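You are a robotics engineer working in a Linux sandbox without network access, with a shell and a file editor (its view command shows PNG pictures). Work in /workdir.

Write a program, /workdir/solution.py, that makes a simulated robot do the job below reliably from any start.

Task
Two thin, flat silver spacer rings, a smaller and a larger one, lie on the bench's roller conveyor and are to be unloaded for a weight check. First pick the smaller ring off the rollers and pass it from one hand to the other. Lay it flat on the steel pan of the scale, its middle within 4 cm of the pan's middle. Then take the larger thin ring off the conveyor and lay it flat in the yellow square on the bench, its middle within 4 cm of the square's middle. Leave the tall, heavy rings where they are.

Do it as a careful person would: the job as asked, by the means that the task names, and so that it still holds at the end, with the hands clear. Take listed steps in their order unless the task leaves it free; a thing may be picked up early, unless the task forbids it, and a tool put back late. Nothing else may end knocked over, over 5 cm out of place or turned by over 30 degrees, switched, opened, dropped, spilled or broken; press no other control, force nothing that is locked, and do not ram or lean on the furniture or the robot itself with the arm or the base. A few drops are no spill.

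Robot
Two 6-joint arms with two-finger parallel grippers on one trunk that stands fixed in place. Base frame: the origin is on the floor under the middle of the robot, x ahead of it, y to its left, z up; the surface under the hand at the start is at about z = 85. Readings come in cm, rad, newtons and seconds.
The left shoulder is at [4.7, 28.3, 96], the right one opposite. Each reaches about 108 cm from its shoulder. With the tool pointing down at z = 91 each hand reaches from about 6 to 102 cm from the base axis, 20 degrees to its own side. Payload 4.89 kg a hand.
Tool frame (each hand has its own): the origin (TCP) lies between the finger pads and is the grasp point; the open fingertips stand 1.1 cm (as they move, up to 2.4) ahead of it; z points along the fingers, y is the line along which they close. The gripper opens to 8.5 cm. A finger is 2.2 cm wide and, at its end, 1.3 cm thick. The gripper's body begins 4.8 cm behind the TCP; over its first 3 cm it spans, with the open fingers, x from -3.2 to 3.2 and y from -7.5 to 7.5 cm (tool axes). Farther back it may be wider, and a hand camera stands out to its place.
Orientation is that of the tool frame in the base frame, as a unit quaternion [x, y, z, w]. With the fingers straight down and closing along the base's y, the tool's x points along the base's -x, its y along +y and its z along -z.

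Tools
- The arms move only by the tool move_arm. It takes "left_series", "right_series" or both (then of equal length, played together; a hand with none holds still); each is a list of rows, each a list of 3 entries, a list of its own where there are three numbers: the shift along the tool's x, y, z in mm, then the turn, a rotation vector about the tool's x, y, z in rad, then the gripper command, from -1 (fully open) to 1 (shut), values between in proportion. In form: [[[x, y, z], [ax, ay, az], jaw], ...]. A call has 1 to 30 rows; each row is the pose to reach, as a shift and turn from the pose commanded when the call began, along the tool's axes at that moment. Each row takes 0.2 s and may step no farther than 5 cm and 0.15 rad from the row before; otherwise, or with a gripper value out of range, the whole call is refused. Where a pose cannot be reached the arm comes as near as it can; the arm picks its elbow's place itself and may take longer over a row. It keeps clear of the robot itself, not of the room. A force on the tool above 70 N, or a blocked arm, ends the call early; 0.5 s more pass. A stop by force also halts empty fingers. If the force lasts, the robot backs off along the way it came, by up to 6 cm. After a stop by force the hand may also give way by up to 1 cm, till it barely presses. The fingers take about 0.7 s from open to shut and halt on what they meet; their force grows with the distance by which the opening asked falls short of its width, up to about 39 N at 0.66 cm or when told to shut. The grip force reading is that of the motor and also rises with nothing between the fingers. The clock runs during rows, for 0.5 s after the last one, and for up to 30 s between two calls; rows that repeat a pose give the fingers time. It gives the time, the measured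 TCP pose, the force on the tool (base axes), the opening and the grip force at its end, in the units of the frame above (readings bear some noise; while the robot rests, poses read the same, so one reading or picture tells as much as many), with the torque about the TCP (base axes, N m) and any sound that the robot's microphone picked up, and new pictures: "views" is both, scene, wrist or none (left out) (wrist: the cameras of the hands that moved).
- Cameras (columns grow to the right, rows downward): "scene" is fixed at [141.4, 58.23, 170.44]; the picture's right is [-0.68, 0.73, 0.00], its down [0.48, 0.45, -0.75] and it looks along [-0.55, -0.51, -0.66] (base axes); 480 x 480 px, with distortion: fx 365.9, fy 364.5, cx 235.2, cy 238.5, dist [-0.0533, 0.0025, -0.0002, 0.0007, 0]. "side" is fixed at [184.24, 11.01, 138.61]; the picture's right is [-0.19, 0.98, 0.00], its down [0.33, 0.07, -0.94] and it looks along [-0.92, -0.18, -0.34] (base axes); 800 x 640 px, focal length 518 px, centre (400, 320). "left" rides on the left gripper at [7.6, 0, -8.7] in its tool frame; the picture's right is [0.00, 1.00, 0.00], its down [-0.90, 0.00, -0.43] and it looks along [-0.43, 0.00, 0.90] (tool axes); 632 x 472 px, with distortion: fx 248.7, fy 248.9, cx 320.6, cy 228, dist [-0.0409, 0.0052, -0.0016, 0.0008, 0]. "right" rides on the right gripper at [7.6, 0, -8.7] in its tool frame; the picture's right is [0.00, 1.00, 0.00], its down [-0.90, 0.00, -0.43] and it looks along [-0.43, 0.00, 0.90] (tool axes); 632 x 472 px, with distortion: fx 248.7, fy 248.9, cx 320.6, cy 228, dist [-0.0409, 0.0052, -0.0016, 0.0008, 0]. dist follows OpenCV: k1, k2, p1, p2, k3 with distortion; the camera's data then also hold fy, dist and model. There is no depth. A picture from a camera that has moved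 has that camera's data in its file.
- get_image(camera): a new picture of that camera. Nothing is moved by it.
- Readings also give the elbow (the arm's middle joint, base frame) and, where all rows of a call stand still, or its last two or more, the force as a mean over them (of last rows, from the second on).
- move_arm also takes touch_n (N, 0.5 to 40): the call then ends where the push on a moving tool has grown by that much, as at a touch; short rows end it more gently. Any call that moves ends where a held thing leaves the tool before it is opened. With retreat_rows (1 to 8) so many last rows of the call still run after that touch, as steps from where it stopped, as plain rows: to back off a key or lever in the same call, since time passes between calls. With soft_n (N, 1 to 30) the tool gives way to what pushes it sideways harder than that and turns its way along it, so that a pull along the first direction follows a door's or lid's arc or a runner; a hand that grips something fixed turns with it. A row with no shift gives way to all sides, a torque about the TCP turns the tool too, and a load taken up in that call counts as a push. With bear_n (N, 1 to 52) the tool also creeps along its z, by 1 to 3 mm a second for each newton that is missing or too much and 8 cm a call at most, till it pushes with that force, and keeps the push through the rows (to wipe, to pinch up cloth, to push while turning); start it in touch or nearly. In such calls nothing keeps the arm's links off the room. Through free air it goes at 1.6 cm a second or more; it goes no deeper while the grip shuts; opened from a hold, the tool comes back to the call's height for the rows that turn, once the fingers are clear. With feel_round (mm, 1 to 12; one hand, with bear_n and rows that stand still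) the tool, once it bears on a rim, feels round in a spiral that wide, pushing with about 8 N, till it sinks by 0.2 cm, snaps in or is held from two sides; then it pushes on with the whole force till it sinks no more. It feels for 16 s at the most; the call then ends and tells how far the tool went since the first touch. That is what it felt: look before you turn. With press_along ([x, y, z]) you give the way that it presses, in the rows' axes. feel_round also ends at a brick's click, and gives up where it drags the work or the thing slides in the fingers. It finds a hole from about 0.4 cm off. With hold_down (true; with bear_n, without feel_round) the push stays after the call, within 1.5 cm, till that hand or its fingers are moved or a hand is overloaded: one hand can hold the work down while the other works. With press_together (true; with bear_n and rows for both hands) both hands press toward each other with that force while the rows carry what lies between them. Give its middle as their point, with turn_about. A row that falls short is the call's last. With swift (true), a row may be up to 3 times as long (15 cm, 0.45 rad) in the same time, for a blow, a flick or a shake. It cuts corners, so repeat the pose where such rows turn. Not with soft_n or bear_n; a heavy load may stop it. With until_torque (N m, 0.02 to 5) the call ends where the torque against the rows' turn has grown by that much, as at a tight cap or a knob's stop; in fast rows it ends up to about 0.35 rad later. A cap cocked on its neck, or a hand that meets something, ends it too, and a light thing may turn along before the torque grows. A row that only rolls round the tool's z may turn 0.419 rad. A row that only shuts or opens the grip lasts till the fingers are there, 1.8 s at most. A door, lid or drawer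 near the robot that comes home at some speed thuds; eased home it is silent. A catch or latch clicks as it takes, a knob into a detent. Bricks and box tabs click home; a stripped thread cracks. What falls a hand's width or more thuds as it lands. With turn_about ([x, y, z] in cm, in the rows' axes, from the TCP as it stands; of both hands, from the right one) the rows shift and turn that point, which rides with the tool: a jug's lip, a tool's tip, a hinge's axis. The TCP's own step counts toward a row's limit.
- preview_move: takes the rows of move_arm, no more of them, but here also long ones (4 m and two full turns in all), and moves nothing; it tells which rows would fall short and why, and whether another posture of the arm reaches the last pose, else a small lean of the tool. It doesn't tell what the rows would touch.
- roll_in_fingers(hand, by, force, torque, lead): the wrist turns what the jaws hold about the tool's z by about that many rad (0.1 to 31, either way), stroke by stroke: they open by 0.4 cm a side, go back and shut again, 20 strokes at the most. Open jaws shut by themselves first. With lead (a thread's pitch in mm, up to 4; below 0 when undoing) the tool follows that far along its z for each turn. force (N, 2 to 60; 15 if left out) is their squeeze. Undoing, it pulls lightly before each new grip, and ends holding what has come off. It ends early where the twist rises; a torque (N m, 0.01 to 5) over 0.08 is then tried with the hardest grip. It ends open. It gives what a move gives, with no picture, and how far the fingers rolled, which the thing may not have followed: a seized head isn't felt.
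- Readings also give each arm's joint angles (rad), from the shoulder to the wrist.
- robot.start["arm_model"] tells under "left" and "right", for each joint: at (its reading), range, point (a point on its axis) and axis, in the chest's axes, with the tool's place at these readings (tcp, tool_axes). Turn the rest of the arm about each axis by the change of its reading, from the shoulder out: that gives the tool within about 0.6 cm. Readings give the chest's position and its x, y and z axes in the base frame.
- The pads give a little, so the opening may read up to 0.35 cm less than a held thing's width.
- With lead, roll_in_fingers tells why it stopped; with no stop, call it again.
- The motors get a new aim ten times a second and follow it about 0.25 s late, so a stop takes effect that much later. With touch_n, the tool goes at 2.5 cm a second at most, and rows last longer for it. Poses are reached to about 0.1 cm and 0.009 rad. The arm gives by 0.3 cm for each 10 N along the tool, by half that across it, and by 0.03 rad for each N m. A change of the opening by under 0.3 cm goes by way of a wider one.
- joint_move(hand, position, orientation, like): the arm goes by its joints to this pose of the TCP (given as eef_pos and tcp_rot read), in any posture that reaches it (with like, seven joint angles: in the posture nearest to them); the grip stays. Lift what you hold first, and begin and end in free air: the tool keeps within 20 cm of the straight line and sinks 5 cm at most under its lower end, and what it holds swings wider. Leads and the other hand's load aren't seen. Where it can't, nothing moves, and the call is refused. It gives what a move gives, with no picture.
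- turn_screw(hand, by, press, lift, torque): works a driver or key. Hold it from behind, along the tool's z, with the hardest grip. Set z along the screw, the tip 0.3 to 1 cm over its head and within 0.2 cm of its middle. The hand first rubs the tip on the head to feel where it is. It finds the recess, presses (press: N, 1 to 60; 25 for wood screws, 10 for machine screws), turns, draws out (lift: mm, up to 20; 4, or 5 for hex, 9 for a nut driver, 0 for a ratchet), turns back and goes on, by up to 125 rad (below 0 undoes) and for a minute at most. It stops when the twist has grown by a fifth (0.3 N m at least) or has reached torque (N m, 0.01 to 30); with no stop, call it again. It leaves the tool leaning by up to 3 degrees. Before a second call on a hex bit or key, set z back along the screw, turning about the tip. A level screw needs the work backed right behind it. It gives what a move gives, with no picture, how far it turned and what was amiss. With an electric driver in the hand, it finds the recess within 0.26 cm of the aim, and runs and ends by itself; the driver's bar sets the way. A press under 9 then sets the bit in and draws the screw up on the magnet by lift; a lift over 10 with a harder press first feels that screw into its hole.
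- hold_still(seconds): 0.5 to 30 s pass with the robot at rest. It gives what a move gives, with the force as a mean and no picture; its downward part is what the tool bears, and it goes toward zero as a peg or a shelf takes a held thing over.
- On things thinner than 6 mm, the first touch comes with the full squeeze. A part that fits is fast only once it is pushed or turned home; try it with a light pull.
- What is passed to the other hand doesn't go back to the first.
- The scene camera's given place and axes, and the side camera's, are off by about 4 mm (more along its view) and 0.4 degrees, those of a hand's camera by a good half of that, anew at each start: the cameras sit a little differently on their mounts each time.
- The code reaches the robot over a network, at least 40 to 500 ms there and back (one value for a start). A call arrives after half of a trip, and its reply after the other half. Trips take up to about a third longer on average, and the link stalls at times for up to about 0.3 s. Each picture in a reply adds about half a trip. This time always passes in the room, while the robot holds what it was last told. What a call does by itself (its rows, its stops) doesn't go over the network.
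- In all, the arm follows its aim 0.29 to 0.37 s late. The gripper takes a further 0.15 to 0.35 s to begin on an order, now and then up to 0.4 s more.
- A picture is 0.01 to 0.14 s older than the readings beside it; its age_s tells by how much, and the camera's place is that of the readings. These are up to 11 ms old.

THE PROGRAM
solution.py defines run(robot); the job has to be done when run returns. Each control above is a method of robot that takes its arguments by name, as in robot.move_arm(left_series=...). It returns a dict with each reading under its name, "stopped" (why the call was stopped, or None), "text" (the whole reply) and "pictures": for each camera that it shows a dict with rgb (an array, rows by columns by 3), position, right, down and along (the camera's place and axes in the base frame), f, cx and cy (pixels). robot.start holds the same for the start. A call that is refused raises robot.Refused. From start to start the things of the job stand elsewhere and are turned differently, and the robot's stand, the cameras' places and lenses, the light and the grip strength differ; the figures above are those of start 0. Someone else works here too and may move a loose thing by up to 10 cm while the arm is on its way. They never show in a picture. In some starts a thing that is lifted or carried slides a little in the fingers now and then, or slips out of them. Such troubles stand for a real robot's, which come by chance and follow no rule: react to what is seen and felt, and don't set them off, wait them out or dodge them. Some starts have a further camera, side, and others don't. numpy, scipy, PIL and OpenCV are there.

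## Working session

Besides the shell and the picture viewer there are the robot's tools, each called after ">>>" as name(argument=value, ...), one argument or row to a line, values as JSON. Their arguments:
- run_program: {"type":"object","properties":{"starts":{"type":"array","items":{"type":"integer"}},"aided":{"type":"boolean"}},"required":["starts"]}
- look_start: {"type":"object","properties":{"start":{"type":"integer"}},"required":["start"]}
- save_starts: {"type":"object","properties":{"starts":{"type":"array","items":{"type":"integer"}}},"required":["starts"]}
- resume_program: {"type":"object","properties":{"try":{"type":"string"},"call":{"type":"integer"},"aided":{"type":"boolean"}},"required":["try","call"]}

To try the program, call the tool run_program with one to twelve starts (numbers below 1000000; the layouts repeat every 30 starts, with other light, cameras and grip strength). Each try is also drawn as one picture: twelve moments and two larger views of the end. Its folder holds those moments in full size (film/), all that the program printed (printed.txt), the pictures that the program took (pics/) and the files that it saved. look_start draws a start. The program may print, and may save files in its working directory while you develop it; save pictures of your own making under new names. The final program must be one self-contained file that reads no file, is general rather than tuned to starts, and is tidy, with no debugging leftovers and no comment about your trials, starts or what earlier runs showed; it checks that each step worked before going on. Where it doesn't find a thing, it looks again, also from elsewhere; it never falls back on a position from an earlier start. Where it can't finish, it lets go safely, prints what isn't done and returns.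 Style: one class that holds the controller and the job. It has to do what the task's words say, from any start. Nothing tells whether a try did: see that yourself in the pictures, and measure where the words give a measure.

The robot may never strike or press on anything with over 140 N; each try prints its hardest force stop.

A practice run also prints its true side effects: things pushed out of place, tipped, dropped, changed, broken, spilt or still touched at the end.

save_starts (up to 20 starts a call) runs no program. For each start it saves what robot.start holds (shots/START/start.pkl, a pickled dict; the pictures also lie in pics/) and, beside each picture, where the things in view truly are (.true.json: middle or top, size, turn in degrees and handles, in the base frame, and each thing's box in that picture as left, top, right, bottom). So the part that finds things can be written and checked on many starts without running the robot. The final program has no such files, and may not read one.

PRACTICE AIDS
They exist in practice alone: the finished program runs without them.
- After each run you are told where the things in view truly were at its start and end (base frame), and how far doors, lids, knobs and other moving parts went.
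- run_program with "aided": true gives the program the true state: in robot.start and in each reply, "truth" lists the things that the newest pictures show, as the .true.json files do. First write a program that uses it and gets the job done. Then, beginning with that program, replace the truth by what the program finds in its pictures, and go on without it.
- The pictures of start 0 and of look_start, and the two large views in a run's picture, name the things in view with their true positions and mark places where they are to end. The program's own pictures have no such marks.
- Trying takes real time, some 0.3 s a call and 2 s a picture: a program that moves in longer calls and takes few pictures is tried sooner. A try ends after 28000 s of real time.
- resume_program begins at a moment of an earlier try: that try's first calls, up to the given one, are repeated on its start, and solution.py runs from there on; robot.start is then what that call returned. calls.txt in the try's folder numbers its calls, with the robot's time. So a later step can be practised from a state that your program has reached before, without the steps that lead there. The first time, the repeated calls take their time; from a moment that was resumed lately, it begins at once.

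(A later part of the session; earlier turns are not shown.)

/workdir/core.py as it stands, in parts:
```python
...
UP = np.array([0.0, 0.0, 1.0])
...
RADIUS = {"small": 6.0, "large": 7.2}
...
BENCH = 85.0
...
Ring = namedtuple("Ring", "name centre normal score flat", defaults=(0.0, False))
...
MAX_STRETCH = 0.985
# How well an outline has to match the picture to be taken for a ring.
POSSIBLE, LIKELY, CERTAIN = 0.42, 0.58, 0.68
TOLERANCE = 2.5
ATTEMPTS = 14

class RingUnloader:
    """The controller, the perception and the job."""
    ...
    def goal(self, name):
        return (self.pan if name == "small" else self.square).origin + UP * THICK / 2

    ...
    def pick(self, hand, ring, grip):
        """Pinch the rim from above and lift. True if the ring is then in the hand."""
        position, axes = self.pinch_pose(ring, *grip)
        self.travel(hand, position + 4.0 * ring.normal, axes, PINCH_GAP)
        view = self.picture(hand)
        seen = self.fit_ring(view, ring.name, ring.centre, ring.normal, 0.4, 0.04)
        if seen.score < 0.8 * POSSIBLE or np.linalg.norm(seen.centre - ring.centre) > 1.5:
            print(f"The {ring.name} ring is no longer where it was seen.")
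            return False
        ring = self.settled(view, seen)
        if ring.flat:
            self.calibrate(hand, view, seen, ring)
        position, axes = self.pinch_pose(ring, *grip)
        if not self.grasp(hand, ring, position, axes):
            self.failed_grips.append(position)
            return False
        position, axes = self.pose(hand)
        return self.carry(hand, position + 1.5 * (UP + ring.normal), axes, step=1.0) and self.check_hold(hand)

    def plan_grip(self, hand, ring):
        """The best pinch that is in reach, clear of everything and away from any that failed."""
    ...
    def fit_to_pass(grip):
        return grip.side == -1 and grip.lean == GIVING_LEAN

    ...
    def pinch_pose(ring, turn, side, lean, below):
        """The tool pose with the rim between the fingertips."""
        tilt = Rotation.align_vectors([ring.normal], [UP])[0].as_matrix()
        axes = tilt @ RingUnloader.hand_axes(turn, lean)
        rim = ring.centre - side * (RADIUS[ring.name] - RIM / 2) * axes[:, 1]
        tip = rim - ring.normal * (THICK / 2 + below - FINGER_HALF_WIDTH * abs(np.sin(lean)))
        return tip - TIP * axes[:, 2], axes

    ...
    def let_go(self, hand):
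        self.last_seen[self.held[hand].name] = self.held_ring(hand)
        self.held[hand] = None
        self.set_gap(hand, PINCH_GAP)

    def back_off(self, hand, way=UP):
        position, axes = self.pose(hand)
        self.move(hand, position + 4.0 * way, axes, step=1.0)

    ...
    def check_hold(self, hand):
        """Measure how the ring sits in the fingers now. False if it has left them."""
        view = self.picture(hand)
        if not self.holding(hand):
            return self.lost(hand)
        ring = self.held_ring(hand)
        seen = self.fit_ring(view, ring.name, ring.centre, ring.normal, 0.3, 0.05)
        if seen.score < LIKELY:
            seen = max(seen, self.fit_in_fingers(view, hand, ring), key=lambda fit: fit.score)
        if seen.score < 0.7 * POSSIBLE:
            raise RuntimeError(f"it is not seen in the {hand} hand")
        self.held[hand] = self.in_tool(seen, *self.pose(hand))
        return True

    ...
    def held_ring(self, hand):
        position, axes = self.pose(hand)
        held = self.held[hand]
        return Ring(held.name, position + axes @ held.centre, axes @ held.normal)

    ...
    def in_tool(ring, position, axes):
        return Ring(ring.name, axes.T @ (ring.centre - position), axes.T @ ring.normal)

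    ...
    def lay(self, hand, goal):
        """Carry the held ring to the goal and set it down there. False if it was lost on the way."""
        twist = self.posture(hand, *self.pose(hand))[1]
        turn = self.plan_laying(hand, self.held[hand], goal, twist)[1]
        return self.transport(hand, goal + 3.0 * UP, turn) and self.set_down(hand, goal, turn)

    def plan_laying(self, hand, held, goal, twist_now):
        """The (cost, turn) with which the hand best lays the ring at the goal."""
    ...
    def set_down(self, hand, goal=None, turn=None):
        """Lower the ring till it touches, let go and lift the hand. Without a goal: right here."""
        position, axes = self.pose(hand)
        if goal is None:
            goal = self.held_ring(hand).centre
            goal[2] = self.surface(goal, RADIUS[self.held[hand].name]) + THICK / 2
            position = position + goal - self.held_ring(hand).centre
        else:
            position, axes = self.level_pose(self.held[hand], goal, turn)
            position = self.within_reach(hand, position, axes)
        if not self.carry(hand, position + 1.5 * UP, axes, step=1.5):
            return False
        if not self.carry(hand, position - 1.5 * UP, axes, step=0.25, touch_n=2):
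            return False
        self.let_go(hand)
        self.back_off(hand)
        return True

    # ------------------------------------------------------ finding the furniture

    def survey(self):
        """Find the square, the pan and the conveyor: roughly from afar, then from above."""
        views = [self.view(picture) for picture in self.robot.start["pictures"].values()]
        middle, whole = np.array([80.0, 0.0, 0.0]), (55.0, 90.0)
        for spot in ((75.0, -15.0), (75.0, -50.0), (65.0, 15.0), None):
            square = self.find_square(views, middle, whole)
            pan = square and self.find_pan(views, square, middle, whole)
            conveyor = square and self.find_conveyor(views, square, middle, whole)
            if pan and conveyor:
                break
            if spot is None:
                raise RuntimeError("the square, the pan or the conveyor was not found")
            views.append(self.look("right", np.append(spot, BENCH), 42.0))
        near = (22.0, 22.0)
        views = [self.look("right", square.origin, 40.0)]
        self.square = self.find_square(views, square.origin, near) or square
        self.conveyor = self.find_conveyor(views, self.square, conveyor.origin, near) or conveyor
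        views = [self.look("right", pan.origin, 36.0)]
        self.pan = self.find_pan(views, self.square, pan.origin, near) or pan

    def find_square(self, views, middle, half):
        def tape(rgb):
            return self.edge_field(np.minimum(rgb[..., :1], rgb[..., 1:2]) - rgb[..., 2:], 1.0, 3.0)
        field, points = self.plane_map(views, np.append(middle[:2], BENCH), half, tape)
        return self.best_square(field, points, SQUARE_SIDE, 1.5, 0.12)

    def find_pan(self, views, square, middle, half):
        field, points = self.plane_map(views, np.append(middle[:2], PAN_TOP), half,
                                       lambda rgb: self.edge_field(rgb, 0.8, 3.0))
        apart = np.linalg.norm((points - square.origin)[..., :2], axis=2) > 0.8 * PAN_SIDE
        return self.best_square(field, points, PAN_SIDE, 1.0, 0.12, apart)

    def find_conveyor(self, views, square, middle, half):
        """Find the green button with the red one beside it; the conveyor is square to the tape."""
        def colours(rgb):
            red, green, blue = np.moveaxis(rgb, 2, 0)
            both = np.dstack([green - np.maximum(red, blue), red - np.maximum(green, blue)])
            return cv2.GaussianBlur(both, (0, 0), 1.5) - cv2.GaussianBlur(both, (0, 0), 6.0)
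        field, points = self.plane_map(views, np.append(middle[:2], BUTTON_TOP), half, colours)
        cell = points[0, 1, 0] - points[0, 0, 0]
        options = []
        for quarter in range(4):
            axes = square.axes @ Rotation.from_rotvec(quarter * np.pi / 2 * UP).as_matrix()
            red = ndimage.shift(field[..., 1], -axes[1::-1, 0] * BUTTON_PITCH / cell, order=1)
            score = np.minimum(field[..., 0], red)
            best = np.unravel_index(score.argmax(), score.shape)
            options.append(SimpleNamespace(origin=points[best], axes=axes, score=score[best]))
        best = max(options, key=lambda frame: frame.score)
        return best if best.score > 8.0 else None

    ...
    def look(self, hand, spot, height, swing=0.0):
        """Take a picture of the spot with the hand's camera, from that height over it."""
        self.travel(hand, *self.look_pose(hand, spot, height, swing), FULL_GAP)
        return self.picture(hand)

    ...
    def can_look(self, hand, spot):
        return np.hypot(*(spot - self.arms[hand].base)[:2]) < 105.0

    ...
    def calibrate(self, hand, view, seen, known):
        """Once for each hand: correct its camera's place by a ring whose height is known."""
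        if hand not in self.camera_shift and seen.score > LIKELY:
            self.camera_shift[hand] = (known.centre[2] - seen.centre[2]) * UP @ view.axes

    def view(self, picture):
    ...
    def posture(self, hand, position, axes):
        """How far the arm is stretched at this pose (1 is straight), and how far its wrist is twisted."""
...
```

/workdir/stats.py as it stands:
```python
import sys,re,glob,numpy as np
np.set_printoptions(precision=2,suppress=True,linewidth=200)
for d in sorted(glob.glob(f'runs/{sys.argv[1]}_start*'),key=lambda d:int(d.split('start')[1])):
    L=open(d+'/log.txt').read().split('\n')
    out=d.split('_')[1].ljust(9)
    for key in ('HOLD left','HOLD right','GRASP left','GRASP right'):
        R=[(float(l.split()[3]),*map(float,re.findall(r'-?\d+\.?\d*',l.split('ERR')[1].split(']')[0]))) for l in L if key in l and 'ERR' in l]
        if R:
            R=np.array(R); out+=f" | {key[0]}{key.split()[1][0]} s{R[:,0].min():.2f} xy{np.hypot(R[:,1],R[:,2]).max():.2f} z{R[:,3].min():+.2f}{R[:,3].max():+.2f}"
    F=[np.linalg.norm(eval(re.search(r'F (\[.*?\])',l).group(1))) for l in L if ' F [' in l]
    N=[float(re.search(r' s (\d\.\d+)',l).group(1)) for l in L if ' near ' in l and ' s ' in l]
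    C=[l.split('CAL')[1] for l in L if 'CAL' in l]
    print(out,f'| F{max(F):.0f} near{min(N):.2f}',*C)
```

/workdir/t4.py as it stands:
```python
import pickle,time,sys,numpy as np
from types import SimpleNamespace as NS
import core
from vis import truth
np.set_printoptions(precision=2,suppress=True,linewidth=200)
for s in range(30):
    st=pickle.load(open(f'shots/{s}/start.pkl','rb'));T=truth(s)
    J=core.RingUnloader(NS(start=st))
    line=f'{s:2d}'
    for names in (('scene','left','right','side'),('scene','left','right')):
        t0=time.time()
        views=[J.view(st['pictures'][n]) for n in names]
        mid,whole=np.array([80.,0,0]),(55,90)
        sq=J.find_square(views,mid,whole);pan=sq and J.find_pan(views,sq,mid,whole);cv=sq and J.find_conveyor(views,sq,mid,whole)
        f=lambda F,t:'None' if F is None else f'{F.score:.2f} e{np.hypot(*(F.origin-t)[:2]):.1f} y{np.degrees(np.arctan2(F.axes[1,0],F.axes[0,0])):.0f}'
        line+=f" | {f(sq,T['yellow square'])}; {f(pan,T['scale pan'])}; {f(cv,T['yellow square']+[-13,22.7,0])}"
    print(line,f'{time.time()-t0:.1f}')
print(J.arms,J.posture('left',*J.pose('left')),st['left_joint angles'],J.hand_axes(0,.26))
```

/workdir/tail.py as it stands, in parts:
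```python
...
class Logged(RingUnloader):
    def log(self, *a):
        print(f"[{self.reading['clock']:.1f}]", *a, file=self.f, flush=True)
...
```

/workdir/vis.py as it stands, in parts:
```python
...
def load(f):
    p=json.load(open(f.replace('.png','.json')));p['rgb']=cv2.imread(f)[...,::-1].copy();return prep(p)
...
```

```bash
cd /workdir && python3 - <<'E'
s=open('core.py').read()
def rep(a,b):
    global s
    assert s.count(a)==1,(s.count(a),a)
    s=s.replace(a,b)
rep('''# How well an outline has to match the picture to be taken for a ring.
POSSIBLE, LIKELY, CERTAIN = 0.42, 0.58, 0.68''','''# How well an outline matches the picture; the lowest grade is for a ring that the fingers partly hide.
GLIMPSED, POSSIBLE, LIKELY, CERTAIN = 0.32, 0.42, 0.58, 0.68''')
rep("seen.score < 0.8 * POSSIBLE","seen.score < GLIMPSED")
rep("seen.score < 0.7 * POSSIBLE","seen.score < GLIMPSED")
rep("if hand not in self.camera_shift and seen.score > LIKELY:","if hand not in self.camera_shift and seen.score > GLIMPSED:")
rep("ATTEMPTS = 14","ATTEMPTS = 20")
rep('''        """Lower the ring till it touches, let go and lift the hand. Without a goal: right here."""
''','''        """Lower the ring till it touches, let go and lift the hand. Without a goal: right here.

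        True if the ring was down when the fingers opened.
        """
''')
rep('''        self.let_go(hand)
        self.back_off(hand)
        return True
''','''        down = self.held_ring(hand).centre[2] < goal[2] + 1.0
        self.let_go(hand)
        self.back_off(hand)
        return down
''')
rep('''Carry the held ring to the goal and set it down there. False if it was lost on the way.''','''Carry the held ring to the goal and set it down there. False if either step failed.''')
open('core.py','w').write(s)
E
cat > t7.py <<'E'
import pickle,time,sys,numpy as np
from types import SimpleNamespace as NS
import core
from core import *
from multiprocessing import Pool
np.set_printoptions(precision=1,suppress=True,linewidth=200)
J=core.RingUnloader(NS(start=pickle.load(open('shots/0/start.pkl','rb'))))
def one(a):
    sx,sy,name,x,y=a
    F=lambda *o:NS(origin=np.array(o,float),axes=np.eye(3))
    J.square,J.pan,J.conveyor=F(sx,sy,85),F(sx+5.5,sy-39.5,91),F(sx-13,sy+22.7,92.1)
    r=Ring(name,np.array([sx-13+x,sy+22.7+y,91.4]),UP,1,True)
    if not J.can_look('left',r.centre): return 'L'
    try: g=J.plan_grip('left',r)
    except RuntimeError: return 'X'
    if name=='small': return '.' if J.fit_to_pass(g) else 'r'
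    p,A=J.pinch_pose(r,*g);held=J.in_tool(r,p,A);c,t=J.plan_laying('left',held,J.goal(name),J.posture('left',p,A)[1])
    return '.' if c<1.5 else 'c'
if __name__=='__main__':
  with Pool(8) as P:
    for sx,sy in ((84,-4),(84,-14),(74,-14)):
        print(sx,sy)
        ys=range(15,76,5)
        for k in range(4):
            print('  ',*[''.join(P.map(one,[(sx,sy,n,np.linspace(1.7+RADIUS[n],34.3-RADIUS[n],4)[k],y+(RADIUS[n]-6)) for y in ys])) for n in RADIUS])
E
nproc; time python3 t7.py
```

```text
2
84 -4
   ............. .............
   ............. .............
   ...........rr .............
   .......rrrrXL ............L
84 -14
   ............. .............
   ............. .............
   ............. .............
   .........rrrr .............
74 -14
   ............. .............
   ............. .............
   ............. .............
   ............. .............
real	1m27.771s
user	2m52.286s
sys	0m0.411s
```

>>> save_starts(
  starts=[30,31,32,33,34,35,36,37,38,39,40,41,42,43,44,45,46,47,48,49],
)

```text
shots/30: start.pkl, pics/000_scene.true.json, pics/000_right.true.json, pics/000_left.true.json, pics/000_side.true.json
shots/31: start.pkl, pics/000_scene.true.json, pics/000_right.true.json, pics/000_left.true.json, pics/000_side.true.json
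shots/32: start.pkl, pics/000_scene.true.json, pics/000_right.true.json, pics/000_left.true.json, pics/000_side.true.json
shots/33: start.pkl, pics/000_scene.true.json, pics/000_right.true.json, pics/000_left.true.json, pics/000_side.true.json
shots/34: start.pkl, pics/000_scene.true.json, pics/000_right.true.json, pics/000_left.true.json, pics/000_side.true.json
shots/35: start.pkl, pics/000_scene.true.json, pics/000_right.true.json, pics/000_left.true.json, pics/000_side.true.json
shots/36: start.pkl, pics/000_scene.true.json, pics/000_right.true.json, pics/000_left.true.json, pics/000_side.true.json
shots/37: start.pkl, pics/000_scene.true.json, pics/000_right.true.json, pics/000_left.true.json, pics/000_side.true.json
shots/38: start.pkl, pics/000_scene.true.json, pics/000_right.true.json, pics/000_left.true.json, pics/000_side.true.json
shots/39: start.pkl, pics/000_scene.true.json, pics/000_right.true.json, pics/000_left.true.json, pics/000_side.true.json
shots/40: start.pkl, pics/000_scene.true.json, pics/000_right.true.json, pics/000_left.true.json, pics/000_side.true.json
shots/41: start.pkl, pics/000_scene.true.json, pics/000_right.true.json, pics/000_left.true.json, pics/000_side.true.json
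shots/42: start.pkl, pics/000_scene.true.json, pics/000_right.true.json, pics/000_left.true.json, pics/000_side.true.json
shots/43: start.pkl, pics/000_scene.true.json, pics/000_right.true.json, pics/000_left.true.json, pics/000_side.true.json
shots/44: start.pkl, pics/000_scene.true.json, pics/000_right.true.json, pics/000_left.true.json, pics/000_side.true.json
shots/45: start.pkl, pics/000_scene.true.json, pics/000_right.true.json, pics/000_left.true.json, pics/000_side.true.json
shots/46: start.pkl, pics/000_scene.true.json, pics/000_right.true.json, pics/000_left.true.json, pics/000_side.true.json
shots/47: start.pkl, pics/000_scene.true.json, pics/000_right.true.json, pics/000_left.true.json, pics/000_side.true.json
shots/48: start.pkl, pics/000_scene.true.json, pics/000_right.true.json, pics/000_left.true.json, pics/000_side.true.json
shots/49: start.pkl, pics/000_scene.true.json, pics/000_right.true.json, pics/000_left.true.json, pics/000_side.true.json
```

>>> save_starts(
  starts=[50,51,52,53,54,55,56,57,58,59,60,61,62,63,64,65,66,67,68,69],
)

```text
shots/50: start.pkl, pics/000_scene.true.json, pics/000_right.true.json, pics/000_left.true.json, pics/000_side.true.json
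shots/51: start.pkl, pics/000_scene.true.json, pics/000_right.true.json, pics/000_left.true.json, pics/000_side.true.json
shots/52: start.pkl, pics/000_scene.true.json, pics/000_right.true.json, pics/000_left.true.json, pics/000_side.true.json
shots/53: start.pkl, pics/000_scene.true.json, pics/000_right.true.json, pics/000_left.true.json, pics/000_side.true.json
shots/54: start.pkl, pics/000_scene.true.json, pics/000_right.true.json, pics/000_left.true.json, pics/000_side.true.json
shots/55: start.pkl, pics/000_scene.true.json, pics/000_right.true.json, pics/000_left.true.json, pics/000_side.true.json
shots/56: start.pkl, pics/000_scene.true.json, pics/000_right.true.json, pics/000_left.true.json, pics/000_side.true.json
shots/57: start.pkl, pics/000_scene.true.json, pics/000_right.true.json, pics/000_left.true.json, pics/000_side.true.json
shots/58: start.pkl, pics/000_scene.true.json, pics/000_right.true.json, pics/000_left.true.json, pics/000_side.true.json
shots/59: start.pkl, pics/000_scene.true.json, pics/000_right.true.json, pics/000_left.true.json, pics/000_side.true.json
shots/60: start.pkl, pics/000_scene.true.json, pics/000_right.true.json, pics/000_left.true.json, pics/000_side.true.json
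shots/61: start.pkl, pics/000_scene.true.json, pics/000_right.true.json, pics/000_left.true.json, pics/000_side.true.json
shots/62: start.pkl, pics/000_scene.true.json, pics/000_right.true.json, pics/000_left.true.json, pics/000_side.true.json
shots/63: start.pkl, pics/000_scene.true.json, pics/000_right.true.json, pics/000_left.true.json, pics/000_side.true.json
shots/64: start.pkl, pics/000_scene.true.json, pics/000_right.true.json, pics/000_left.true.json, pics/000_side.true.json
shots/65: start.pkl, pics/000_scene.true.json, pics/000_right.true.json, pics/000_left.true.json, pics/000_side.true.json
shots/66: start.pkl, pics/000_scene.true.json, pics/000_right.true.json, pics/000_left.true.json, pics/000_side.true.json
shots/67: start.pkl, pics/000_scene.true.json, pics/000_right.true.json, pics/000_left.true.json, pics/000_side.true.json
shots/68: start.pkl, pics/000_scene.true.json, pics/000_right.true.json, pics/000_left.true.json, pics/000_side.true.json
shots/69: start.pkl, pics/000_scene.true.json, pics/000_right.true.json, pics/000_left.true.json, pics/000_side.true.json
```

```bash
cd /workdir && sed -i 's/for s in range(30):/for s in range(int(sys.argv[1]),int(sys.argv[2])):/' t4.py && (python3 t4.py 30 50 > a.txt & python3 t4.py 50 70 > b.txt; wait); grep -hv "^{" a.txt b.txt | cut -c1-140 | grep '^[0-9]'
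```

```text
30 | 0.58 e0.7 y-0; 0.31 e1.2 y-1; 58.10 e0.3 y-0 | 0.60 e0.2 y-0; 0.26 e0.5 y-1; 77.61 e0.3 y-0 2.8
31 | 0.39 e0.7 y0; 0.34 e0.3 y-0; 72.45 e0.2 y0 | 0.46 e1.1 y0; 0.26 e0.4 y-1; 72.69 e0.2 y0 2.9
32 | 0.53 e0.4 y-0; 0.48 e0.7 y0; 61.08 e0.2 y-0 | 0.50 e0.4 y-0; 0.54 e0.7 y0; 68.39 e0.2 y-0 3.1
33 | 0.57 e0.6 y-0; 0.40 e0.5 y-0; 51.21 e0.3 y-0 | 0.59 e0.2 y-0; 0.55 e0.5 y-0; 56.92 e0.3 y-0 2.9
34 | 0.56 e0.6 y-0; 0.41 e0.4 y-0; 51.66 e0.2 y-0 | 0.55 e0.6 y-0; 0.36 e0.3 y1; 50.99 e0.4 y-0 2.9
35 | 0.53 e0.4 y0; 0.37 e0.1 y-0; 60.44 e0.5 y0 | 0.51 e0.7 y0; 0.42 e0.5 y-0; 64.55 e0.5 y0 3.1
36 | 0.56 e0.9 y0; 0.30 e0.9 y0; 47.46 e0.4 y0 | 0.55 e0.9 y0; 0.26 e1.8 y-1; 51.50 e0.7 y0 3.0
37 | 0.55 e0.6 y0; 0.35 e0.7 y0; 56.90 e0.1 y0 | 0.53 e0.6 y-0; 0.32 e1.2 y0; 65.36 e0.1 y-0 2.8
38 | 0.57 e0.8 y0; 0.33 e0.1 y-1; 75.35 e0.1 y0 | 0.55 e0.6 y-0; 0.26 e0.1 y-2; 75.16 e0.1 y-0 2.9
39 | 0.56 e0.6 y-0; 0.46 e0.1 y-0; 65.67 e0.1 y-0 | 0.55 e0.8 y-0; 0.56 e0.1 y-0; 70.08 e0.1 y-0 3.3
40 | 0.61 e0.6 y-0; 0.29 e0.5 y-0; 61.81 e0.4 y-0 | 0.61 e0.6 y-0; 0.32 e0.7 y-0; 64.63 e0.4 y-0 3.6
41 | 0.57 e0.6 y-0; 0.35 e0.7 y-0; 68.29 e0.4 y-0 | 0.59 e0.9 y-0; 0.39 e0.3 y-0; 78.29 e0.4 y-0 3.5
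42 | 0.45 e0.7 y-0; 0.55 e0.7 y-1; 63.14 e0.1 y-0 | 0.60 e0.7 y-0; 0.54 e0.3 y-0; 67.36 e0.3 y-0 3.1
43 | 0.58 e0.9 y-0; 0.48 e0.3 y0; 71.60 e0.4 y-0 | 0.57 e0.9 y0; 0.49 e0.3 y-0; 70.52 e0.4 y0 3.9
44 | 0.42 e0.4 y-0; 0.39 e0.7 y-0; 58.68 e0.4 y-0 | 0.51 e0.4 y-0; 0.46 e0.5 y-0; 58.83 e0.4 y-0 3.5
45 | 0.45 e0.6 y-0; 0.28 e0.6 y-0; 70.12 e0.7 y-0 | 0.56 e0.9 y0; 0.35 e0.9 y-0; 76.25 e0.7 y0 3.3
46 | 0.42 e0.3 y-0; 0.29 e0.1 y-1; 52.52 e0.1 y-0 | 0.54 e0.6 y-0; 0.43 e0.5 y-0; 58.37 e0.4 y-0 2.8
47 | 0.45 e0.4 y1; 0.41 e0.5 y0; 66.54 e0.4 y1 | 0.55 e0.4 y0; 0.41 e0.5 y-0; 69.73 e0.4 y0 3.3
48 | 0.60 e0.6 y-0; 0.31 e0.7 y-1; 57.95 e0.7 y-0 | 0.59 e0.6 y-0; 0.33 e0.7 y-0; 54.47 e0.5 y-0 3.1
49 | 0.53 e0.8 y-0; 0.31 e0.5 y-0; 45.11 e0.3 y-0 | 0.54 e1.2 y-0; 0.31 e1.3 y-1; 49.37 e0.7 y-0 3.0
50 | 0.59 e0.4 y0; 0.32 e0.1 y0; 65.60 e0.2 y0 | 0.58 e0.4 y0; 0.29 e0.4 y-0; 72.59 e0.5 y0 3.1
51 | 0.55 e0.4 y-0; 0.45 e0.4 y-0; 54.31 e0.2 y-0 | 0.53 e1.1 y-0; 0.42 e0.8 y0; 54.21 e0.2 y-0 2.9
52 | 0.47 e0.4 y-0; 0.27 e0.6 y1; 56.00 e0.3 y-0 | 0.60 e1.0 y-0; 0.19 e0.1 y-0; 64.06 e0.7 y-0 3.1
53 | 0.54 e0.6 y0; 0.42 e0.5 y-0; 54.93 e0.5 y0 | 0.53 e0.7 y-0; 0.48 e0.5 y-1; 63.92 e0.2 y-0 2.9
54 | 0.56 e0.3 y0; 0.34 e0.3 y-0; 62.37 e0.1 y0 | 0.53 e0.6 y0; 0.36 e0.5 y-0; 68.61 e0.3 y0 3.1
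55 | 0.48 e0.7 y0; 0.30 e1.0 y-1; 62.93 e0.2 y0 | 0.41 e1.1 y-0; 0.29 e0.5 y-1; 68.40 e0.2 y-0 3.2
56 | 0.44 e0.9 y0; 0.31 e0.3 y-2; 55.98 e0.2 y0 | 0.54 e0.9 y-0; 0.46 e0.9 y-1; 47.92 e0.4 y-0 2.8
57 | 0.44 e0.3 y0; 0.31 e0.7 y-0; 55.81 e0.5 y0 | 0.51 e0.3 y0; 0.31 e0.8 y1; 60.69 e0.5 y0 2.9
58 | 0.54 e0.6 y-0; 0.40 e0.9 y-0; 61.59 e0.2 y-0 | 0.51 e0.6 y-0; 0.30 e0.7 y-1; 64.25 e0.2 y-0 3.3
59 | 0.30 e0.3 y0; 0.34 e0.3 y-1; 67.23 e0.1 y0 | 0.31 e0.3 y-0; 0.31 e1.5 y-1; 58.93 e0.1 y-0 3.3
60 | 0.55 e0.4 y-0; 0.32 e0.1 y0; 58.52 e0.1 y-0 | 0.55 e0.7 y-0; 0.32 e1.9 y-0; 58.02 e0.5 y-0 3.3
61 | 0.47 e1.1 y0; 0.26 e0.1 y-1; 57.87 e0.2 y0 | 0.43 e1.1 y0; 0.28 e0.1 y-2; 64.59 e0.2 y0 3.9
62 | 0.43 e0.7 y0; 0.26 e0.9 y-0; 56.33 e0.2 y0 | 0.54 e0.7 y-0; 0.28 e1.0 y-0; 51.92 e0.4 y-0 3.0
63 | 0.56 e0.4 y-0; 0.49 e0.5 y-0; 64.96 e0.1 y-0 | 0.55 e0.7 y-0; 0.57 e0.5 y-0; 82.81 e0.3 y-0 4.0
64 | 0.43 e0.7 y0; 0.29 e0.9 y-0; 64.75 e0.6 y0 | 0.55 e0.7 y-0; 0.32 e0.3 y0; 70.26 e0.2 y-0 3.6
65 | 0.53 e1.0 y-0; 0.55 e0.3 y-0; 53.64 e0.2 y-0 | 0.53 e1.0 y-0; 0.67 e0.3 y-0; 60.94 e0.2 y-0 3.4
66 | 0.51 e0.6 y-0; 0.43 e0.5 y0; 69.89 e0.4 y-0 | 0.47 e0.9 y-0; 0.38 e0.1 y0; 79.93 e0.4 y-0 3.4
67 | 0.52 e1.2 y-0; 0.34 e0.3 y-1; 61.40 e0.5 y-0 | 0.51 e1.0 y-0; 0.22 e0.3 y-1; 66.89 e0.5 y-0 3.3
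68 | 0.53 e1.0 y0; 0.42 e0.3 y0; 68.71 e0.1 y0 | 0.50 e1.2 y-0; 0.37 e0.1 y1; 75.22 e0.4 y-0 2.8
69 | 0.51 e0.3 y-0; 0.42 e0.9 y0; 53.68 e0.4 y-0 | 0.48 e1.0 y-0; 0.55 e0.9 y-0; 57.64 e0.6 y-0 3.0
```

```bash
cd /workdir && python3 - <<'E'
s=open('core.py').read()
a=s.index('    def survey(self):'); b=s.index('    def find_square(')
s=s[:a]+'''    def survey(self):
        """Find the square, the pan and the conveyor, adding views till a closer look confirms them."""
        views = [self.view(picture) for picture in self.robot.start["pictures"].values()]
        middle, whole = np.array([80.0, 0.0, 0.0]), (55.0, 90.0)
        for spot in (None, (75.0, -15.0), (75.0, -50.0), (65.0, 15.0)):
            if spot is not None:
                views.append(self.look("right", np.append(spot, BENCH), 42.0))
            self.square = self.find_square(views, middle, whole)
            self.pan = self.square and self.find_pan(views, middle, whole)
            self.conveyor = self.square and self.find_conveyor(views, middle, whole)
            if self.pan and self.conveyor and self.survey_from_above():
                return
        if not (self.pan and self.conveyor):
            raise RuntimeError("the square, the pan or the conveyor was not found")

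    def survey_from_above(self):
        """Measure the three places with the hand's camera. True if it sees them all."""
        near = (22.0, 22.0)
        over_square, over_pan = ([self.look("right", frame.origin, height)]
                                 for frame, height in ((self.square, 40.0), (self.pan, 36.0)))
        square = self.find_square(over_square, self.square.origin, near)
        self.square = square or self.square
        conveyor = self.find_conveyor(over_square, self.conveyor.origin, near)
        pan = self.find_pan(over_pan, self.pan.origin, near)
        self.conveyor, self.pan = conveyor or self.conveyor, pan or self.pan
        return all((square, conveyor, pan))

'''+s[b:]
def rep(a,b):
    global s
    assert s.count(a)==1,(s.count(a),a)
    s=s.replace(a,b)
rep("def find_pan(self, views, square, middle, half):","def find_pan(self, views, middle, half):")
rep("(points - square.origin)[..., :2]","(points - self.square.origin)[..., :2]")
rep("def find_conveyor(self, views, square, middle, half):","def find_conveyor(self, views, middle, half):")
rep("axes = square.axes @ Rotation","axes = self.square.axes @ Rotation")
open('core.py','w').write(s)
t=open('t4.py').read().replace("sq=J.find_square","sq=J.square=J.find_square").replace("views,sq,","views,");open('t4.py','w').write(t)
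E
grep -h SURVEY runs/01[67]*/log.txt | sed 's/array//g' | grep -o '), [0-9.]*, ' | paste - - - | tr -d '),' | sort -k2 | sed -n '1p;2p;$p'
cat core.py tail.py exp3.py > solution.py; python3 -c "import solution"
```

```text
 0.58 	 0.35 	 69.89 
 0.61 	 0.37 	 88.42 
 0.58 	 0.5 	 80.27 
```

>>> run_program(
  starts=[4,27,23],
  aided=true,
)

```text
start 4: the program ran to its end; ended at 439 s after 249 calls; force stops 0; side effects: none; picture: runs/020_start4/film.png
truly, at the start (base frame, cm): small spacer ring middle [83.6, 28.4, 91.4], turned 85.0 degrees; scale pan top [84.5, -48.5, 91.0], turned -90.0 degrees; large spacer ring middle [85.0, 48.0, 91.4], turned -48.0 degrees; yellow square top [79.0, -9.0, 85.0], turned -90.0 degrees; track start button middle [66.0, 13.7, 91.7], slid to -0.0 (shut 0.0, open 0.4); track stop button middle [71.5, 13.7, 91.7], slid to -0.0 (shut 0.0, open 0.4); track direction switch middle [78.5, 13.7, 92.3], turned to 0.0 degrees (shut 0.0, open 70.0); thirty-third bench conveyor roller middle [84.0, 29.1, 89.4], turned to -0.0 degrees (shut 0.0, open 360.0); thirty-fourth bench conveyor roller middle [84.0, 24.5, 89.4], turned to 0.0 degrees (shut 0.0, open 360.0); thirty-second bench conveyor roller middle [84.0, 33.7, 89.4], turned to -0.0 degrees (shut 0.0, open 360.0); thirty-first bench conveyor roller middle [84.0, 38.2, 89.4], turned to -0.0 degrees (shut 0.0, open 360.0); track power switch middle [87.5, 13.7, 92.3], turned to 70.0 degrees (shut 0.0, open 70.0); thirtieth bench conveyor roller middle [84.0, 42.8, 89.4], turned to -0.0 degrees (shut 0.0, open 360.0); twenty-ninth bench conveyor roller middle [84.0, 47.4, 89.4], turned to -0.0 degrees (shut 0.0, open 360.0); twenty-eighth bench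 conveyor roller middle [84.0, 52.0, 89.4], turned to 0.0 degrees (shut 0.0, open 360.0); track emergency switch middle [97.0, 14.5, 93.9], slid to 0.0 (shut 0.0, open 0.8)
truly, at the end (base frame, cm): small spacer ring middle [84.2, -48.3, 91.4], turned 159.0 degrees; scale pan top [84.5, -48.5, 91.0], turned -90.0 degrees; large spacer ring middle [79.8, -9.2, 85.4], turned -171.0 degrees; yellow square top [79.0, -9.0, 85.0], turned -90.0 degrees; tare button middle [65.7, -56.0, 89.2], slid to -0.0 (shut 0.0, open 0.2); track start button middle [66.0, 13.7, 91.7], slid to -0.0 (shut 0.0, open 0.4); thirtieth bench conveyor roller middle [84.0, 42.8, 89.4], turned to -0.0 degrees (shut 0.0, open 360.0); thirty-first bench conveyor roller middle [84.0, 38.2, 89.4], turned to -0.0 degrees (shut 0.0, open 360.0); twenty-ninth bench conveyor roller middle [84.0, 47.4, 89.4], turned to -0.0 degrees (shut 0.0, open 360.0); bench scale middle [82.3, -48.5, 88.0], turned -90.0 degrees; track stop button middle [71.5, 13.7, 91.7], slid to -0.0 (shut 0.0, open 0.4); thirty-second bench conveyor roller middle [84.0, 33.7, 89.4], turned to -0.0 degrees (shut 0.0, open 360.0); twenty-eighth bench conveyor roller middle [84.0, 52.0, 89.4], turned to -0.3 degrees (shut 0.0, open 360.0); thirty-third bench conveyor roller middle [84.0, 29.1, 89.4], turned to 0.0 degrees (shut 0.0, open 360.0); twenty-seventh bench conveyor roller middle [84.0, 56.5, 89.4], turned to 0.0 degrees (shut 0.0, open 360.0); thirty-fourth bench conveyor roller middle [84.0, 24.5, 89.4], turned to 0.0 degrees (shut 0.0, open 360.0)
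truly, parts that move: track start button slides from 0 (shut) to 4 (open) mm: -0 at the start, -0 to -0 on the way, -0 at the end; track stop button slides from 0 (shut) to 4 (open) mm: -0 at the start, -0 to -0 on the way, -0 at the end; track direction switch turns from 0 (shut) to 70 (open) degrees: 0 at the start, 0 to 0 on the way, 0 at the end; thirty-third bench conveyor roller turns from 0 (shut) to 360 (open) degrees: -0 at the start, -0 to -0 on the way, 0 at the end; thirty-fourth bench conveyor roller turns from 0 (shut) to 360 (open) degrees: 0 at the start, 0 to 0 on the way, 0 at the end; thirty-second bench conveyor roller turns from 0 (shut) to 360 (open) degrees: -0 at the start, -0 to -0 on the way, -0 at the end; thirty-first bench conveyor roller turns from 0 (shut) to 360 (open) degrees: -0 at the start, -0 to -0 on the way, -0 at the end; track power switch turns from 0 (shut) to 70 (open) degrees: 70 at the start, 70 to 70 on the way, 70 at the end
The small ring has slipped out of the left hand.
The small ring has slipped out of the left hand.
The left hand did not get hold of the small ring.
The small ring has slipped out of the left hand.
The small ring has slipped out of the right hand.
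The small ring has slipped out of the right hand.
The small ring has slipped out of the right hand.
The large ring has slipped out of the left hand.
The large ring has slipped out of the left hand.
The large ring has slipped out of the left hand.
Both rings are in place.

start 27: the program ran to its end; ended at 446 s after 237 calls; force stops 0; side effects: none; picture: runs/020_start27/film.png
truly, at the start (base frame, cm): small spacer ring middle [98.4, 32.6, 91.4], turned -114.0 degrees; scale pan top [89.5, -48.5, 91.0], turned -90.0 degrees; large spacer ring middle [87.6, 52.3, 91.4], turned 84.0 degrees; yellow square top [84.0, -9.0, 85.0], turned -90.0 degrees; track start button middle [71.0, 13.7, 91.7], slid to -0.0 (shut 0.0, open 0.4); track stop button middle [76.5, 13.7, 91.7], slid to -0.0 (shut 0.0, open 0.4); track direction switch middle [83.5, 13.7, 92.3], turned to 0.0 degrees (shut 0.0, open 70.0); thirty-second bench conveyor roller middle [89.0, 33.6, 89.4], turned to -0.0 degrees (shut 0.0, open 360.0); thirty-first bench conveyor roller middle [89.0, 38.2, 89.4], turned to -0.0 degrees (shut 0.0, open 360.0); thirty-third bench conveyor roller middle [89.0, 29.1, 89.4], turned to -0.0 degrees (shut 0.0, open 360.0); thirtieth bench conveyor roller middle [89.0, 42.8, 89.4], turned to -0.0 degrees (shut 0.0, open 360.0); tool drawer middle [57.2, -37.0, 72.0], slid to 0.0 (shut 0.0, open 38.0); thirty-fourth bench conveyor roller middle [89.0, 24.5, 89.4], turned to 0.0 degrees (shut 0.0, open 360.0)
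truly, at the end (base frame, cm): small spacer ring middle [89.7, -48.7, 91.4], turned 150.0 degrees; scale pan top [89.5, -48.5, 91.0], turned -90.0 degrees; large spacer ring middle [84.7, -8.8, 85.4], turned -54.0 degrees; yellow square top [84.0, -9.0, 85.0], turned -90.0 degrees; tare button middle [70.7, -56.0, 89.2], slid to -0.0 (shut 0.0, open 0.2); track start button middle [71.0, 13.7, 91.7], slid to -0.0 (shut 0.0, open 0.4); tool drawer middle [57.2, -37.0, 72.0], slid to 0.0 (shut 0.0, open 38.0); track stop button middle [76.5, 13.7, 91.7], slid to -0.0 (shut 0.0, open 0.4); thirtieth bench conveyor roller middle [89.0, 42.8, 89.4], turned to -0.0 degrees (shut 0.0, open 360.0); thirty-first bench conveyor roller middle [89.0, 38.2, 89.4], turned to -0.0 degrees (shut 0.0, open 360.0); twenty-ninth bench conveyor roller middle [89.0, 47.4, 89.4], turned to -0.6 degrees (shut 0.0, open 360.0); bench scale middle [87.2, -48.5, 88.0], turned -90.0 degrees; thirty-second bench conveyor roller middle [89.0, 33.6, 89.4], turned to -0.0 degrees (shut 0.0, open 360.0); twenty-eighth bench conveyor roller middle [89.0, 51.9, 89.4], turned to 0.5 degrees (shut 0.0, open 360.0)
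truly, parts that move: track start button slides from 0 (shut) to 4 (open) mm: -0 at the start, -0 to -0 on the way, -0 at the end; track stop button slides from 0 (shut) to 4 (open) mm: -0 at the start, -0 to -0 on the way, -0 at the end; track direction switch turns from 0 (shut) to 70 (open) degrees: 0 at the start, 0 to 0 on the way, 0 at the end; thirty-second bench conveyor roller turns from 0 (shut) to 360 (open) degrees: -0 at the start, -0 to -0 on the way, -0 at the end; thirty-first bench conveyor roller turns from 0 (shut) to 360 (open) degrees: -0 at the start, -0 to -0 on the way, -0 at the end; thirty-third bench conveyor roller turns from 0 (shut) to 360 (open) degrees: -0 at the start, -0 to -0 on the way, -0 at the end; thirtieth bench conveyor roller turns from 0 (shut) to 360 (open) degrees: -0 at the start, -0 to -0 on the way, -0 at the end; tool drawer slides from 0 (shut) to 380 (open) mm: 0 at the start, 0 to 0 on the way, 0 at the end
The small ring has slipped out of the left hand.
The small ring has slipped out of the left hand.
The small ring has slipped out of the left hand.
The small ring has slipped out of the right hand.
The small ring has slipped out of the right hand.
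The small ring has slipped out of the right hand.
The large ring has slipped out of the left hand.
The large ring has slipped out of the left hand.
The large ring has slipped out of the left hand.
Both rings are in place.

start 23: the program ran to its end; ended at 715 s after 405 calls; force stops 0; side effects: none; picture: runs/020_start23/film.png
truly, at the start (base frame, cm): small spacer ring middle [77.7, 28.8, 91.4], turned -115.0 degrees; scale pan top [84.5, -48.5, 91.0], turned -90.0 degrees; large spacer ring middle [83.7, 48.0, 91.4], turned 127.0 degrees; yellow square top [79.0, -9.0, 85.0], turned -90.0 degrees; track start button middle [66.0, 13.7, 91.7], slid to -0.0 (shut 0.0, open 0.4); track stop button middle [71.5, 13.7, 91.7], slid to -0.0 (shut 0.0, open 0.4); track direction switch middle [78.5, 13.7, 92.3], turned to 0.0 degrees (shut 0.0, open 70.0); thirty-fourth bench conveyor roller middle [84.0, 24.5, 89.4], turned to 0.0 degrees (shut 0.0, open 360.0); thirty-third bench conveyor roller middle [84.0, 29.1, 89.4], turned to -0.0 degrees (shut 0.0, open 360.0); tool drawer middle [52.2, -37.0, 72.0], slid to 0.0 (shut 0.0, open 38.0)
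truly, at the end (base frame, cm): small spacer ring middle [84.8, -48.3, 91.4], turned 25.0 degrees; scale pan top [84.5, -48.5, 91.0], turned -90.0 degrees; large spacer ring middle [79.6, -9.0, 85.4], turned 54.0 degrees; yellow square top [79.0, -9.0, 85.0], turned -90.0 degrees; tare button middle [65.7, -56.0, 89.2], slid to -0.0 (shut 0.0, open 0.2); track start button middle [66.0, 13.7, 91.7], slid to -0.0 (shut 0.0, open 0.4); thirtieth bench conveyor roller middle [84.0, 42.8, 89.4], turned to -0.0 degrees (shut 0.0, open 360.0); thirty-first bench conveyor roller middle [84.0, 38.2, 89.4], turned to -0.0 degrees (shut 0.0, open 360.0); twenty-ninth bench conveyor roller middle [84.0, 47.4, 89.4], turned to -0.0 degrees (shut 0.0, open 360.0); track stop button middle [71.5, 13.7, 91.7], slid to -0.0 (shut 0.0, open 0.4); bench scale middle [82.2, -48.5, 88.0], turned -90.0 degrees; thirty-second bench conveyor roller middle [84.0, 33.6, 89.4], turned to -2.6 degrees (shut 0.0, open 360.0); twenty-eighth bench conveyor roller middle [84.0, 51.9, 89.4], turned to -0.0 degrees (shut 0.0, open 360.0); thirty-third bench conveyor roller middle [84.0, 29.1, 89.4], turned to -0.0 degrees (shut 0.0, open 360.0); twenty-seventh bench conveyor roller middle [84.0, 56.5, 89.4], turned to 0.0 degrees (shut 0.0, open 360.0); thirty-fourth bench conveyor roller middle [84.0, 24.5, 89.4], turned to 0.0 degrees (shut 0.0, open 360.0)
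truly, parts that move: track start button slides from 0 (shut) to 4 (open) mm: -0 at the start, -0 to -0 on the way, -0 at the end; track stop button slides from 0 (shut) to 4 (open) mm: -0 at the start, -0 to -0 on the way, -0 at the end; track direction switch turns from 0 (shut) to 70 (open) degrees: 0 at the start, 0 to 0 on the way, 0 at the end; thirty-fourth bench conveyor roller turns from 0 (shut) to 360 (open) degrees: 0 at the start, 0 to 0 on the way, 0 at the end; thirty-third bench conveyor roller turns from 0 (shut) to 360 (open) degrees: -0 at the start, -0 to -0 on the way, -0 at the end; tool drawer slides from 0 (shut) to 380 (open) mm: 0 at the start, 0 to 0 on the way, 0 at the end; track power switch turns from 0 (shut) to 70 (open) degrees: 70 at the start, 70 to 70 on the way, 70 at the end; track emergency switch slides from 0 (shut) to 8 (open) mm: 0 at the start, 0 to 0 on the way, 0 at the end
The small ring has slipped out of the left hand.
The small ring has slipped out of the left hand.
The small ring has slipped out of the left hand.
The small ring has slipped out of the left hand.
The small ring has slipped out of the left hand.
The small ring has slipped out of the left hand.
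The small ring has slipped out of the left hand.
The small ring has slipped out of the left hand.
The small ring has slipped out of the left hand.
The small ring has slipped out of the left hand.
The small ring has slipped out of the left hand.
The small ring has slipped out of the right hand.
The small ring has slipped out of the right hand.
The small ring has slipped out of the right hand.
The large ring has slipped out of the left hand.
The large ring has slipped out of the left hand.
The large ring has slipped out of the left hand.
The large ring has slipped out of the left hand.
The large ring has slipped out of the left hand.
The large ring has slipped out of the left hand.
The large ring has slipped out of the left hand.
The large ring has slipped out of the left hand.
The large ring has slipped out of the left hand.
Both rings are in place.
```

```bash
cd /workdir && python3 stats.py 020 | cut -c1-260; python3 - <<'E'
import re
L=open('runs/020_start23/log.txt').read().split('\n')
g=None;n=0;t0=0
for i,l in enumerate(L):
    if '  grip' in l and float(l.split('gap')[1].split()[0])>0.7 and float(l.split('gap')[1].split()[0])<2: g=l;gi=i
    if 'LOST' in l and 'DROPPED' not in L[i-1]:
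        gaps=[x.split('gap')[1].split()[0] for x in L[gi:i] if '  move' in x]
        print(g.split(']')[0],g.split('gap')[1].strip(),'->',l.split(']')[0],gaps,L[i-1].split(' el ')[1][6:30] if ' el ' in L[i-1] else '')
E
grep -B12 -A7 'PICKED False' runs/020_start4/log.txt | sed 's/np.float64//; s/array//g' | grep -v pic| cut -c1-170
```

```text
start4    | Hl s0.67 xy0.43 z-0.11+0.13 | Hr s0.77 xy0.16 z-0.12-0.01 | Gl s0.70 xy0.46 z-0.07+0.09 | Gr s0.44 xy0.38 z-0.07+0.00 | F3 near0.79  left 0.70 -0.25  right 0.44 +0.46
start23   | Hl s0.63 xy0.33 z-0.02+0.12 | Hr s0.72 xy0.20 z-0.13-0.04 | Gl s0.73 xy0.30 z-0.03+0.00 | Gr s0.48 xy0.32 z-0.03+0.04 | F3 near0.74  left 0.73 -0.20  right 0.48 -0.24
start27   | Hl s0.65 xy0.49 z-0.08+0.32 | Hr s0.75 xy0.33 z-0.24-0.00 | Gl s0.74 xy0.50 z+0.00+0.14 | Gr s0.48 xy0.45 z-0.19+0.01 | F4 near0.44  left 0.79 -0.18  right 0.48 +0.22
[32.2 1.45 26.9 -> [34.0 ['0.03'] 
[74.7 1.44 27.0 -> [78.3 ['1.44', '0.01'] 
[125.1 1.42 26.6 -> [128.0 ['1.42', '0.0'] stopped in row 1 (left h
[145.1 1.21 26.4 -> [149.2 ['1.21', '0.0'] 
[167.4 1.18 26.9 -> [171.4 ['1.18', '0.0'] 
[189.4 1.29 27.1 -> [193.8 ['1.29', '0.01'] 
[243.3 1.31 27.2 -> [253.5 ['1.31', '1.31', '1.31', '0.03'] 
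[271.8 1.2 26.1 -> [273.3 ['0.01'] 
[470.6 1.22 27.1 -> [475.0 ['1.22', '0.0'] stopped in row 5 (left h
[520.4 1.16 26.6 -> [522.0 ['0.0'] 
[570.8 1.38 26.6 -> [579.0 ['1.38', '1.38', '1.38', '0.0'] stopped in row 12 (left 
[597.0 1.46 27.2 -> [602.7 ['1.46', '1.46', '0.03'] stopped in row 10 (left 
[619.6 1.18 26.7 -> [624.6 ['0.77', '0.0'] topped in row 1 (left ha
[641.6 1.14 26.6 -> [647.8 ['1.14', '1.14', '0.0'] stopped in row 10 (left 
[81.8]   move left [ 62.15  37.66 103.08] err [0.11 0.01 0.08] 0.006 F [0.1, -0.9, -0.5] gap 8.53 el 1.759 
[81.8] near small [61.39 37.7  85.  ] small [58.43 38.61 85.4 ] tilt [0. 0.] s 0.98 ERR [-0.37 -0.09  0.  ] truetilt 0
[81.8] GRIP left (20, -1, 15, -0.05, 6.6, inf, ([0.42, 0.05]))
[87.7]   move left [ 55.81  43.53 102.04] err [-0.19  0.06  0.04] 0.005 F [-0.2, 0.8, -0.5] gap 3.61 el 2.066 
[89.2]   move left [56.   43.47 91.76] err [-0.   -0.    0.13] 0.006 F [0.1, -0.3, 0.2] gap 3.61 el 2.22 
[89.2] GRASP left 0.80 small [58.46 38.5  85.4 ] tilt [0. 0.] s 0.80 ERR [-0.34 -0.2   0.  ] truetilt 0
[91.4]   move left [56.1  43.33 88.92] err [ 0.06 -0.03 -0.21] 0.004 F [0.8, 0.2, -0.4] gap 3.61 el 2.251 
[93.0]   move left [56.05 43.39 88.29] err [0.01 0.03 0.66] 0.004 F [0.1, 0.1, 0.7] gap 3.61 el 2.26 stopped in row 5 (left hand): the force on the tool changed by as muc
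[94.4]   grip left F [0.8, 0.7, 0.8] gap 3.61 0.6 
[96.1]   move left [56.12 43.31 92.28] err [ 0.08 -0.08 -0.02] 0.013 F [-0.6, 0.2, -0.1] gap 3.61 el 2.218 
[96.1] PICKED False
[97.6]   move left [ 56.07  43.49 103.18] err [-0.05  0.18  0.18] 0.000 F [-0.3, -0.3, 0.0] gap 3.61 el 2.047 
[99.3]   move left [ 59.12  38.43 102.86] err [ 0.04 -0.14 -0.14] 0.009 F [-1.1, 0.5, 0.8] gap 8.52 el 1.84 
[99.3] near small [58.43 38.61 85.  ] small [52.69 40.92 85.4 ] tilt [0. 0.] s 0.99 ERR [-0.41 -0.08  0.  ] truetilt 0
[99.3] GRIP left (20, -1, 15, -0.05, 10.0, inf, ([ 0.36, -0.05]))
[104.2]   move left [ 50.28  45.75 101.92] err [ 0.01 -0.04 -0.08] 0.009 F [0.3, -0.6, -0.9] gap 3.63 el 2.185 
[105.7]   move left [50.17 45.92 91.58] err [-0.1   0.13 -0.05] 0.007 F [1.3, -1.2, 0.5] gap 3.63 el 2.368 
```

```bash
cd /workdir && python3 - <<'E'
import re,glob,numpy as np
for d in sorted(glob.glob('runs/01[0467]_*')+glob.glob('runs/020*')):
    try:L=open(d+'/log.txt').read().split('\n')
    except: continue
    prev={};sl=[];lost=0;picks=0
    for i,l in enumerate(L):
        if 'GRASP' in l: prev.pop(l.split()[2],None);picks+=1
        if 'LOST' in l and 'DROPPED' not in L[i-1]: lost+=1
        m=re.search(r'HOLD (\w+) [\d.]+ \[(.*?)\] \[(.*?)\].*truetilt (\d+)',l)
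        if m:
            c,n=(np.array(m.group(k).split(),float) for k in (2,3));h=m.group(1)
            if h in prev and (np.linalg.norm(c-prev[h][0])>0.35 or np.linalg.norm(n-prev[h][1])>0.06): sl.append(f'{h[0]}:{np.round(c-prev[h][0],1)}/{np.degrees(np.linalg.norm(n-prev[h][1])):.0f}')
            elif h not in prev and (abs(c[0])>1.0 or c[2]>2.75): sl.append(f'first{c}')
            prev[h]=(c,n)
    print(d[5:],'grasps',picks,'lost',lost,*sl)
E
```

```text
010_start0 grasps 0 lost 0
010_start13 grasps 0 lost 3 r:[0.  0.1 0.6]/12 l:[ 0.  -1.2 -0.3]/15
010_start20 grasps 0 lost 5 l:[ 0.2 -1.2 -0.2]/15 l:[-0.5  0.  -0.1]/0
010_start24 grasps 0 lost 6 l:[ 0.1 11.8 -0.1]/15 l:[ -0.3 -12.9  -0. ]/0 l:[ 0.5 12.8 -0.1]/1 l:[-0.1 -0.   0.8]/3
010_start27 grasps 0 lost 0 l:[-0.1 -1.2 -0.1]/15
010_start6 grasps 0 lost 1 l:[-0.2 -1.2 -0.3]/16
014_start0 grasps 16 lost 4
014_start27 grasps 12 lost 0 first[-1.03  6.29  2.14]
014_start4 grasps 10 lost 0
016_start1 grasps 6 lost 3
016_start18 grasps 8 lost 0 first[ 1.74 -5.13  3.13]
016_start2 grasps 3 lost 0
016_start22 grasps 3 lost 0
016_start29 grasps 8 lost 4
016_start3 grasps 6 lost 3
016_start5 grasps 4 lost 1
016_start7 grasps 4 lost 1
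016_start8 grasps 3 lost 0
016_start9 grasps 3 lost 0
017_start10 grasps 5 lost 2
017_start11 grasps 3 lost 0
017_start12 grasps 4 lost 1
017_start14 grasps 3 lost 0
017_start15 grasps 9 lost 6
017_start16 grasps 5 lost 2 l:[ 0.4 -0.1  0.3]/8
017_start17 grasps 3 lost 0
017_start18 grasps 3 lost 0
020_start23 grasps 26 lost 14 first[-0.1  -6.11  4.87]
020_start27 grasps 12 lost 0
020_start4 grasps 13 lost 0
```

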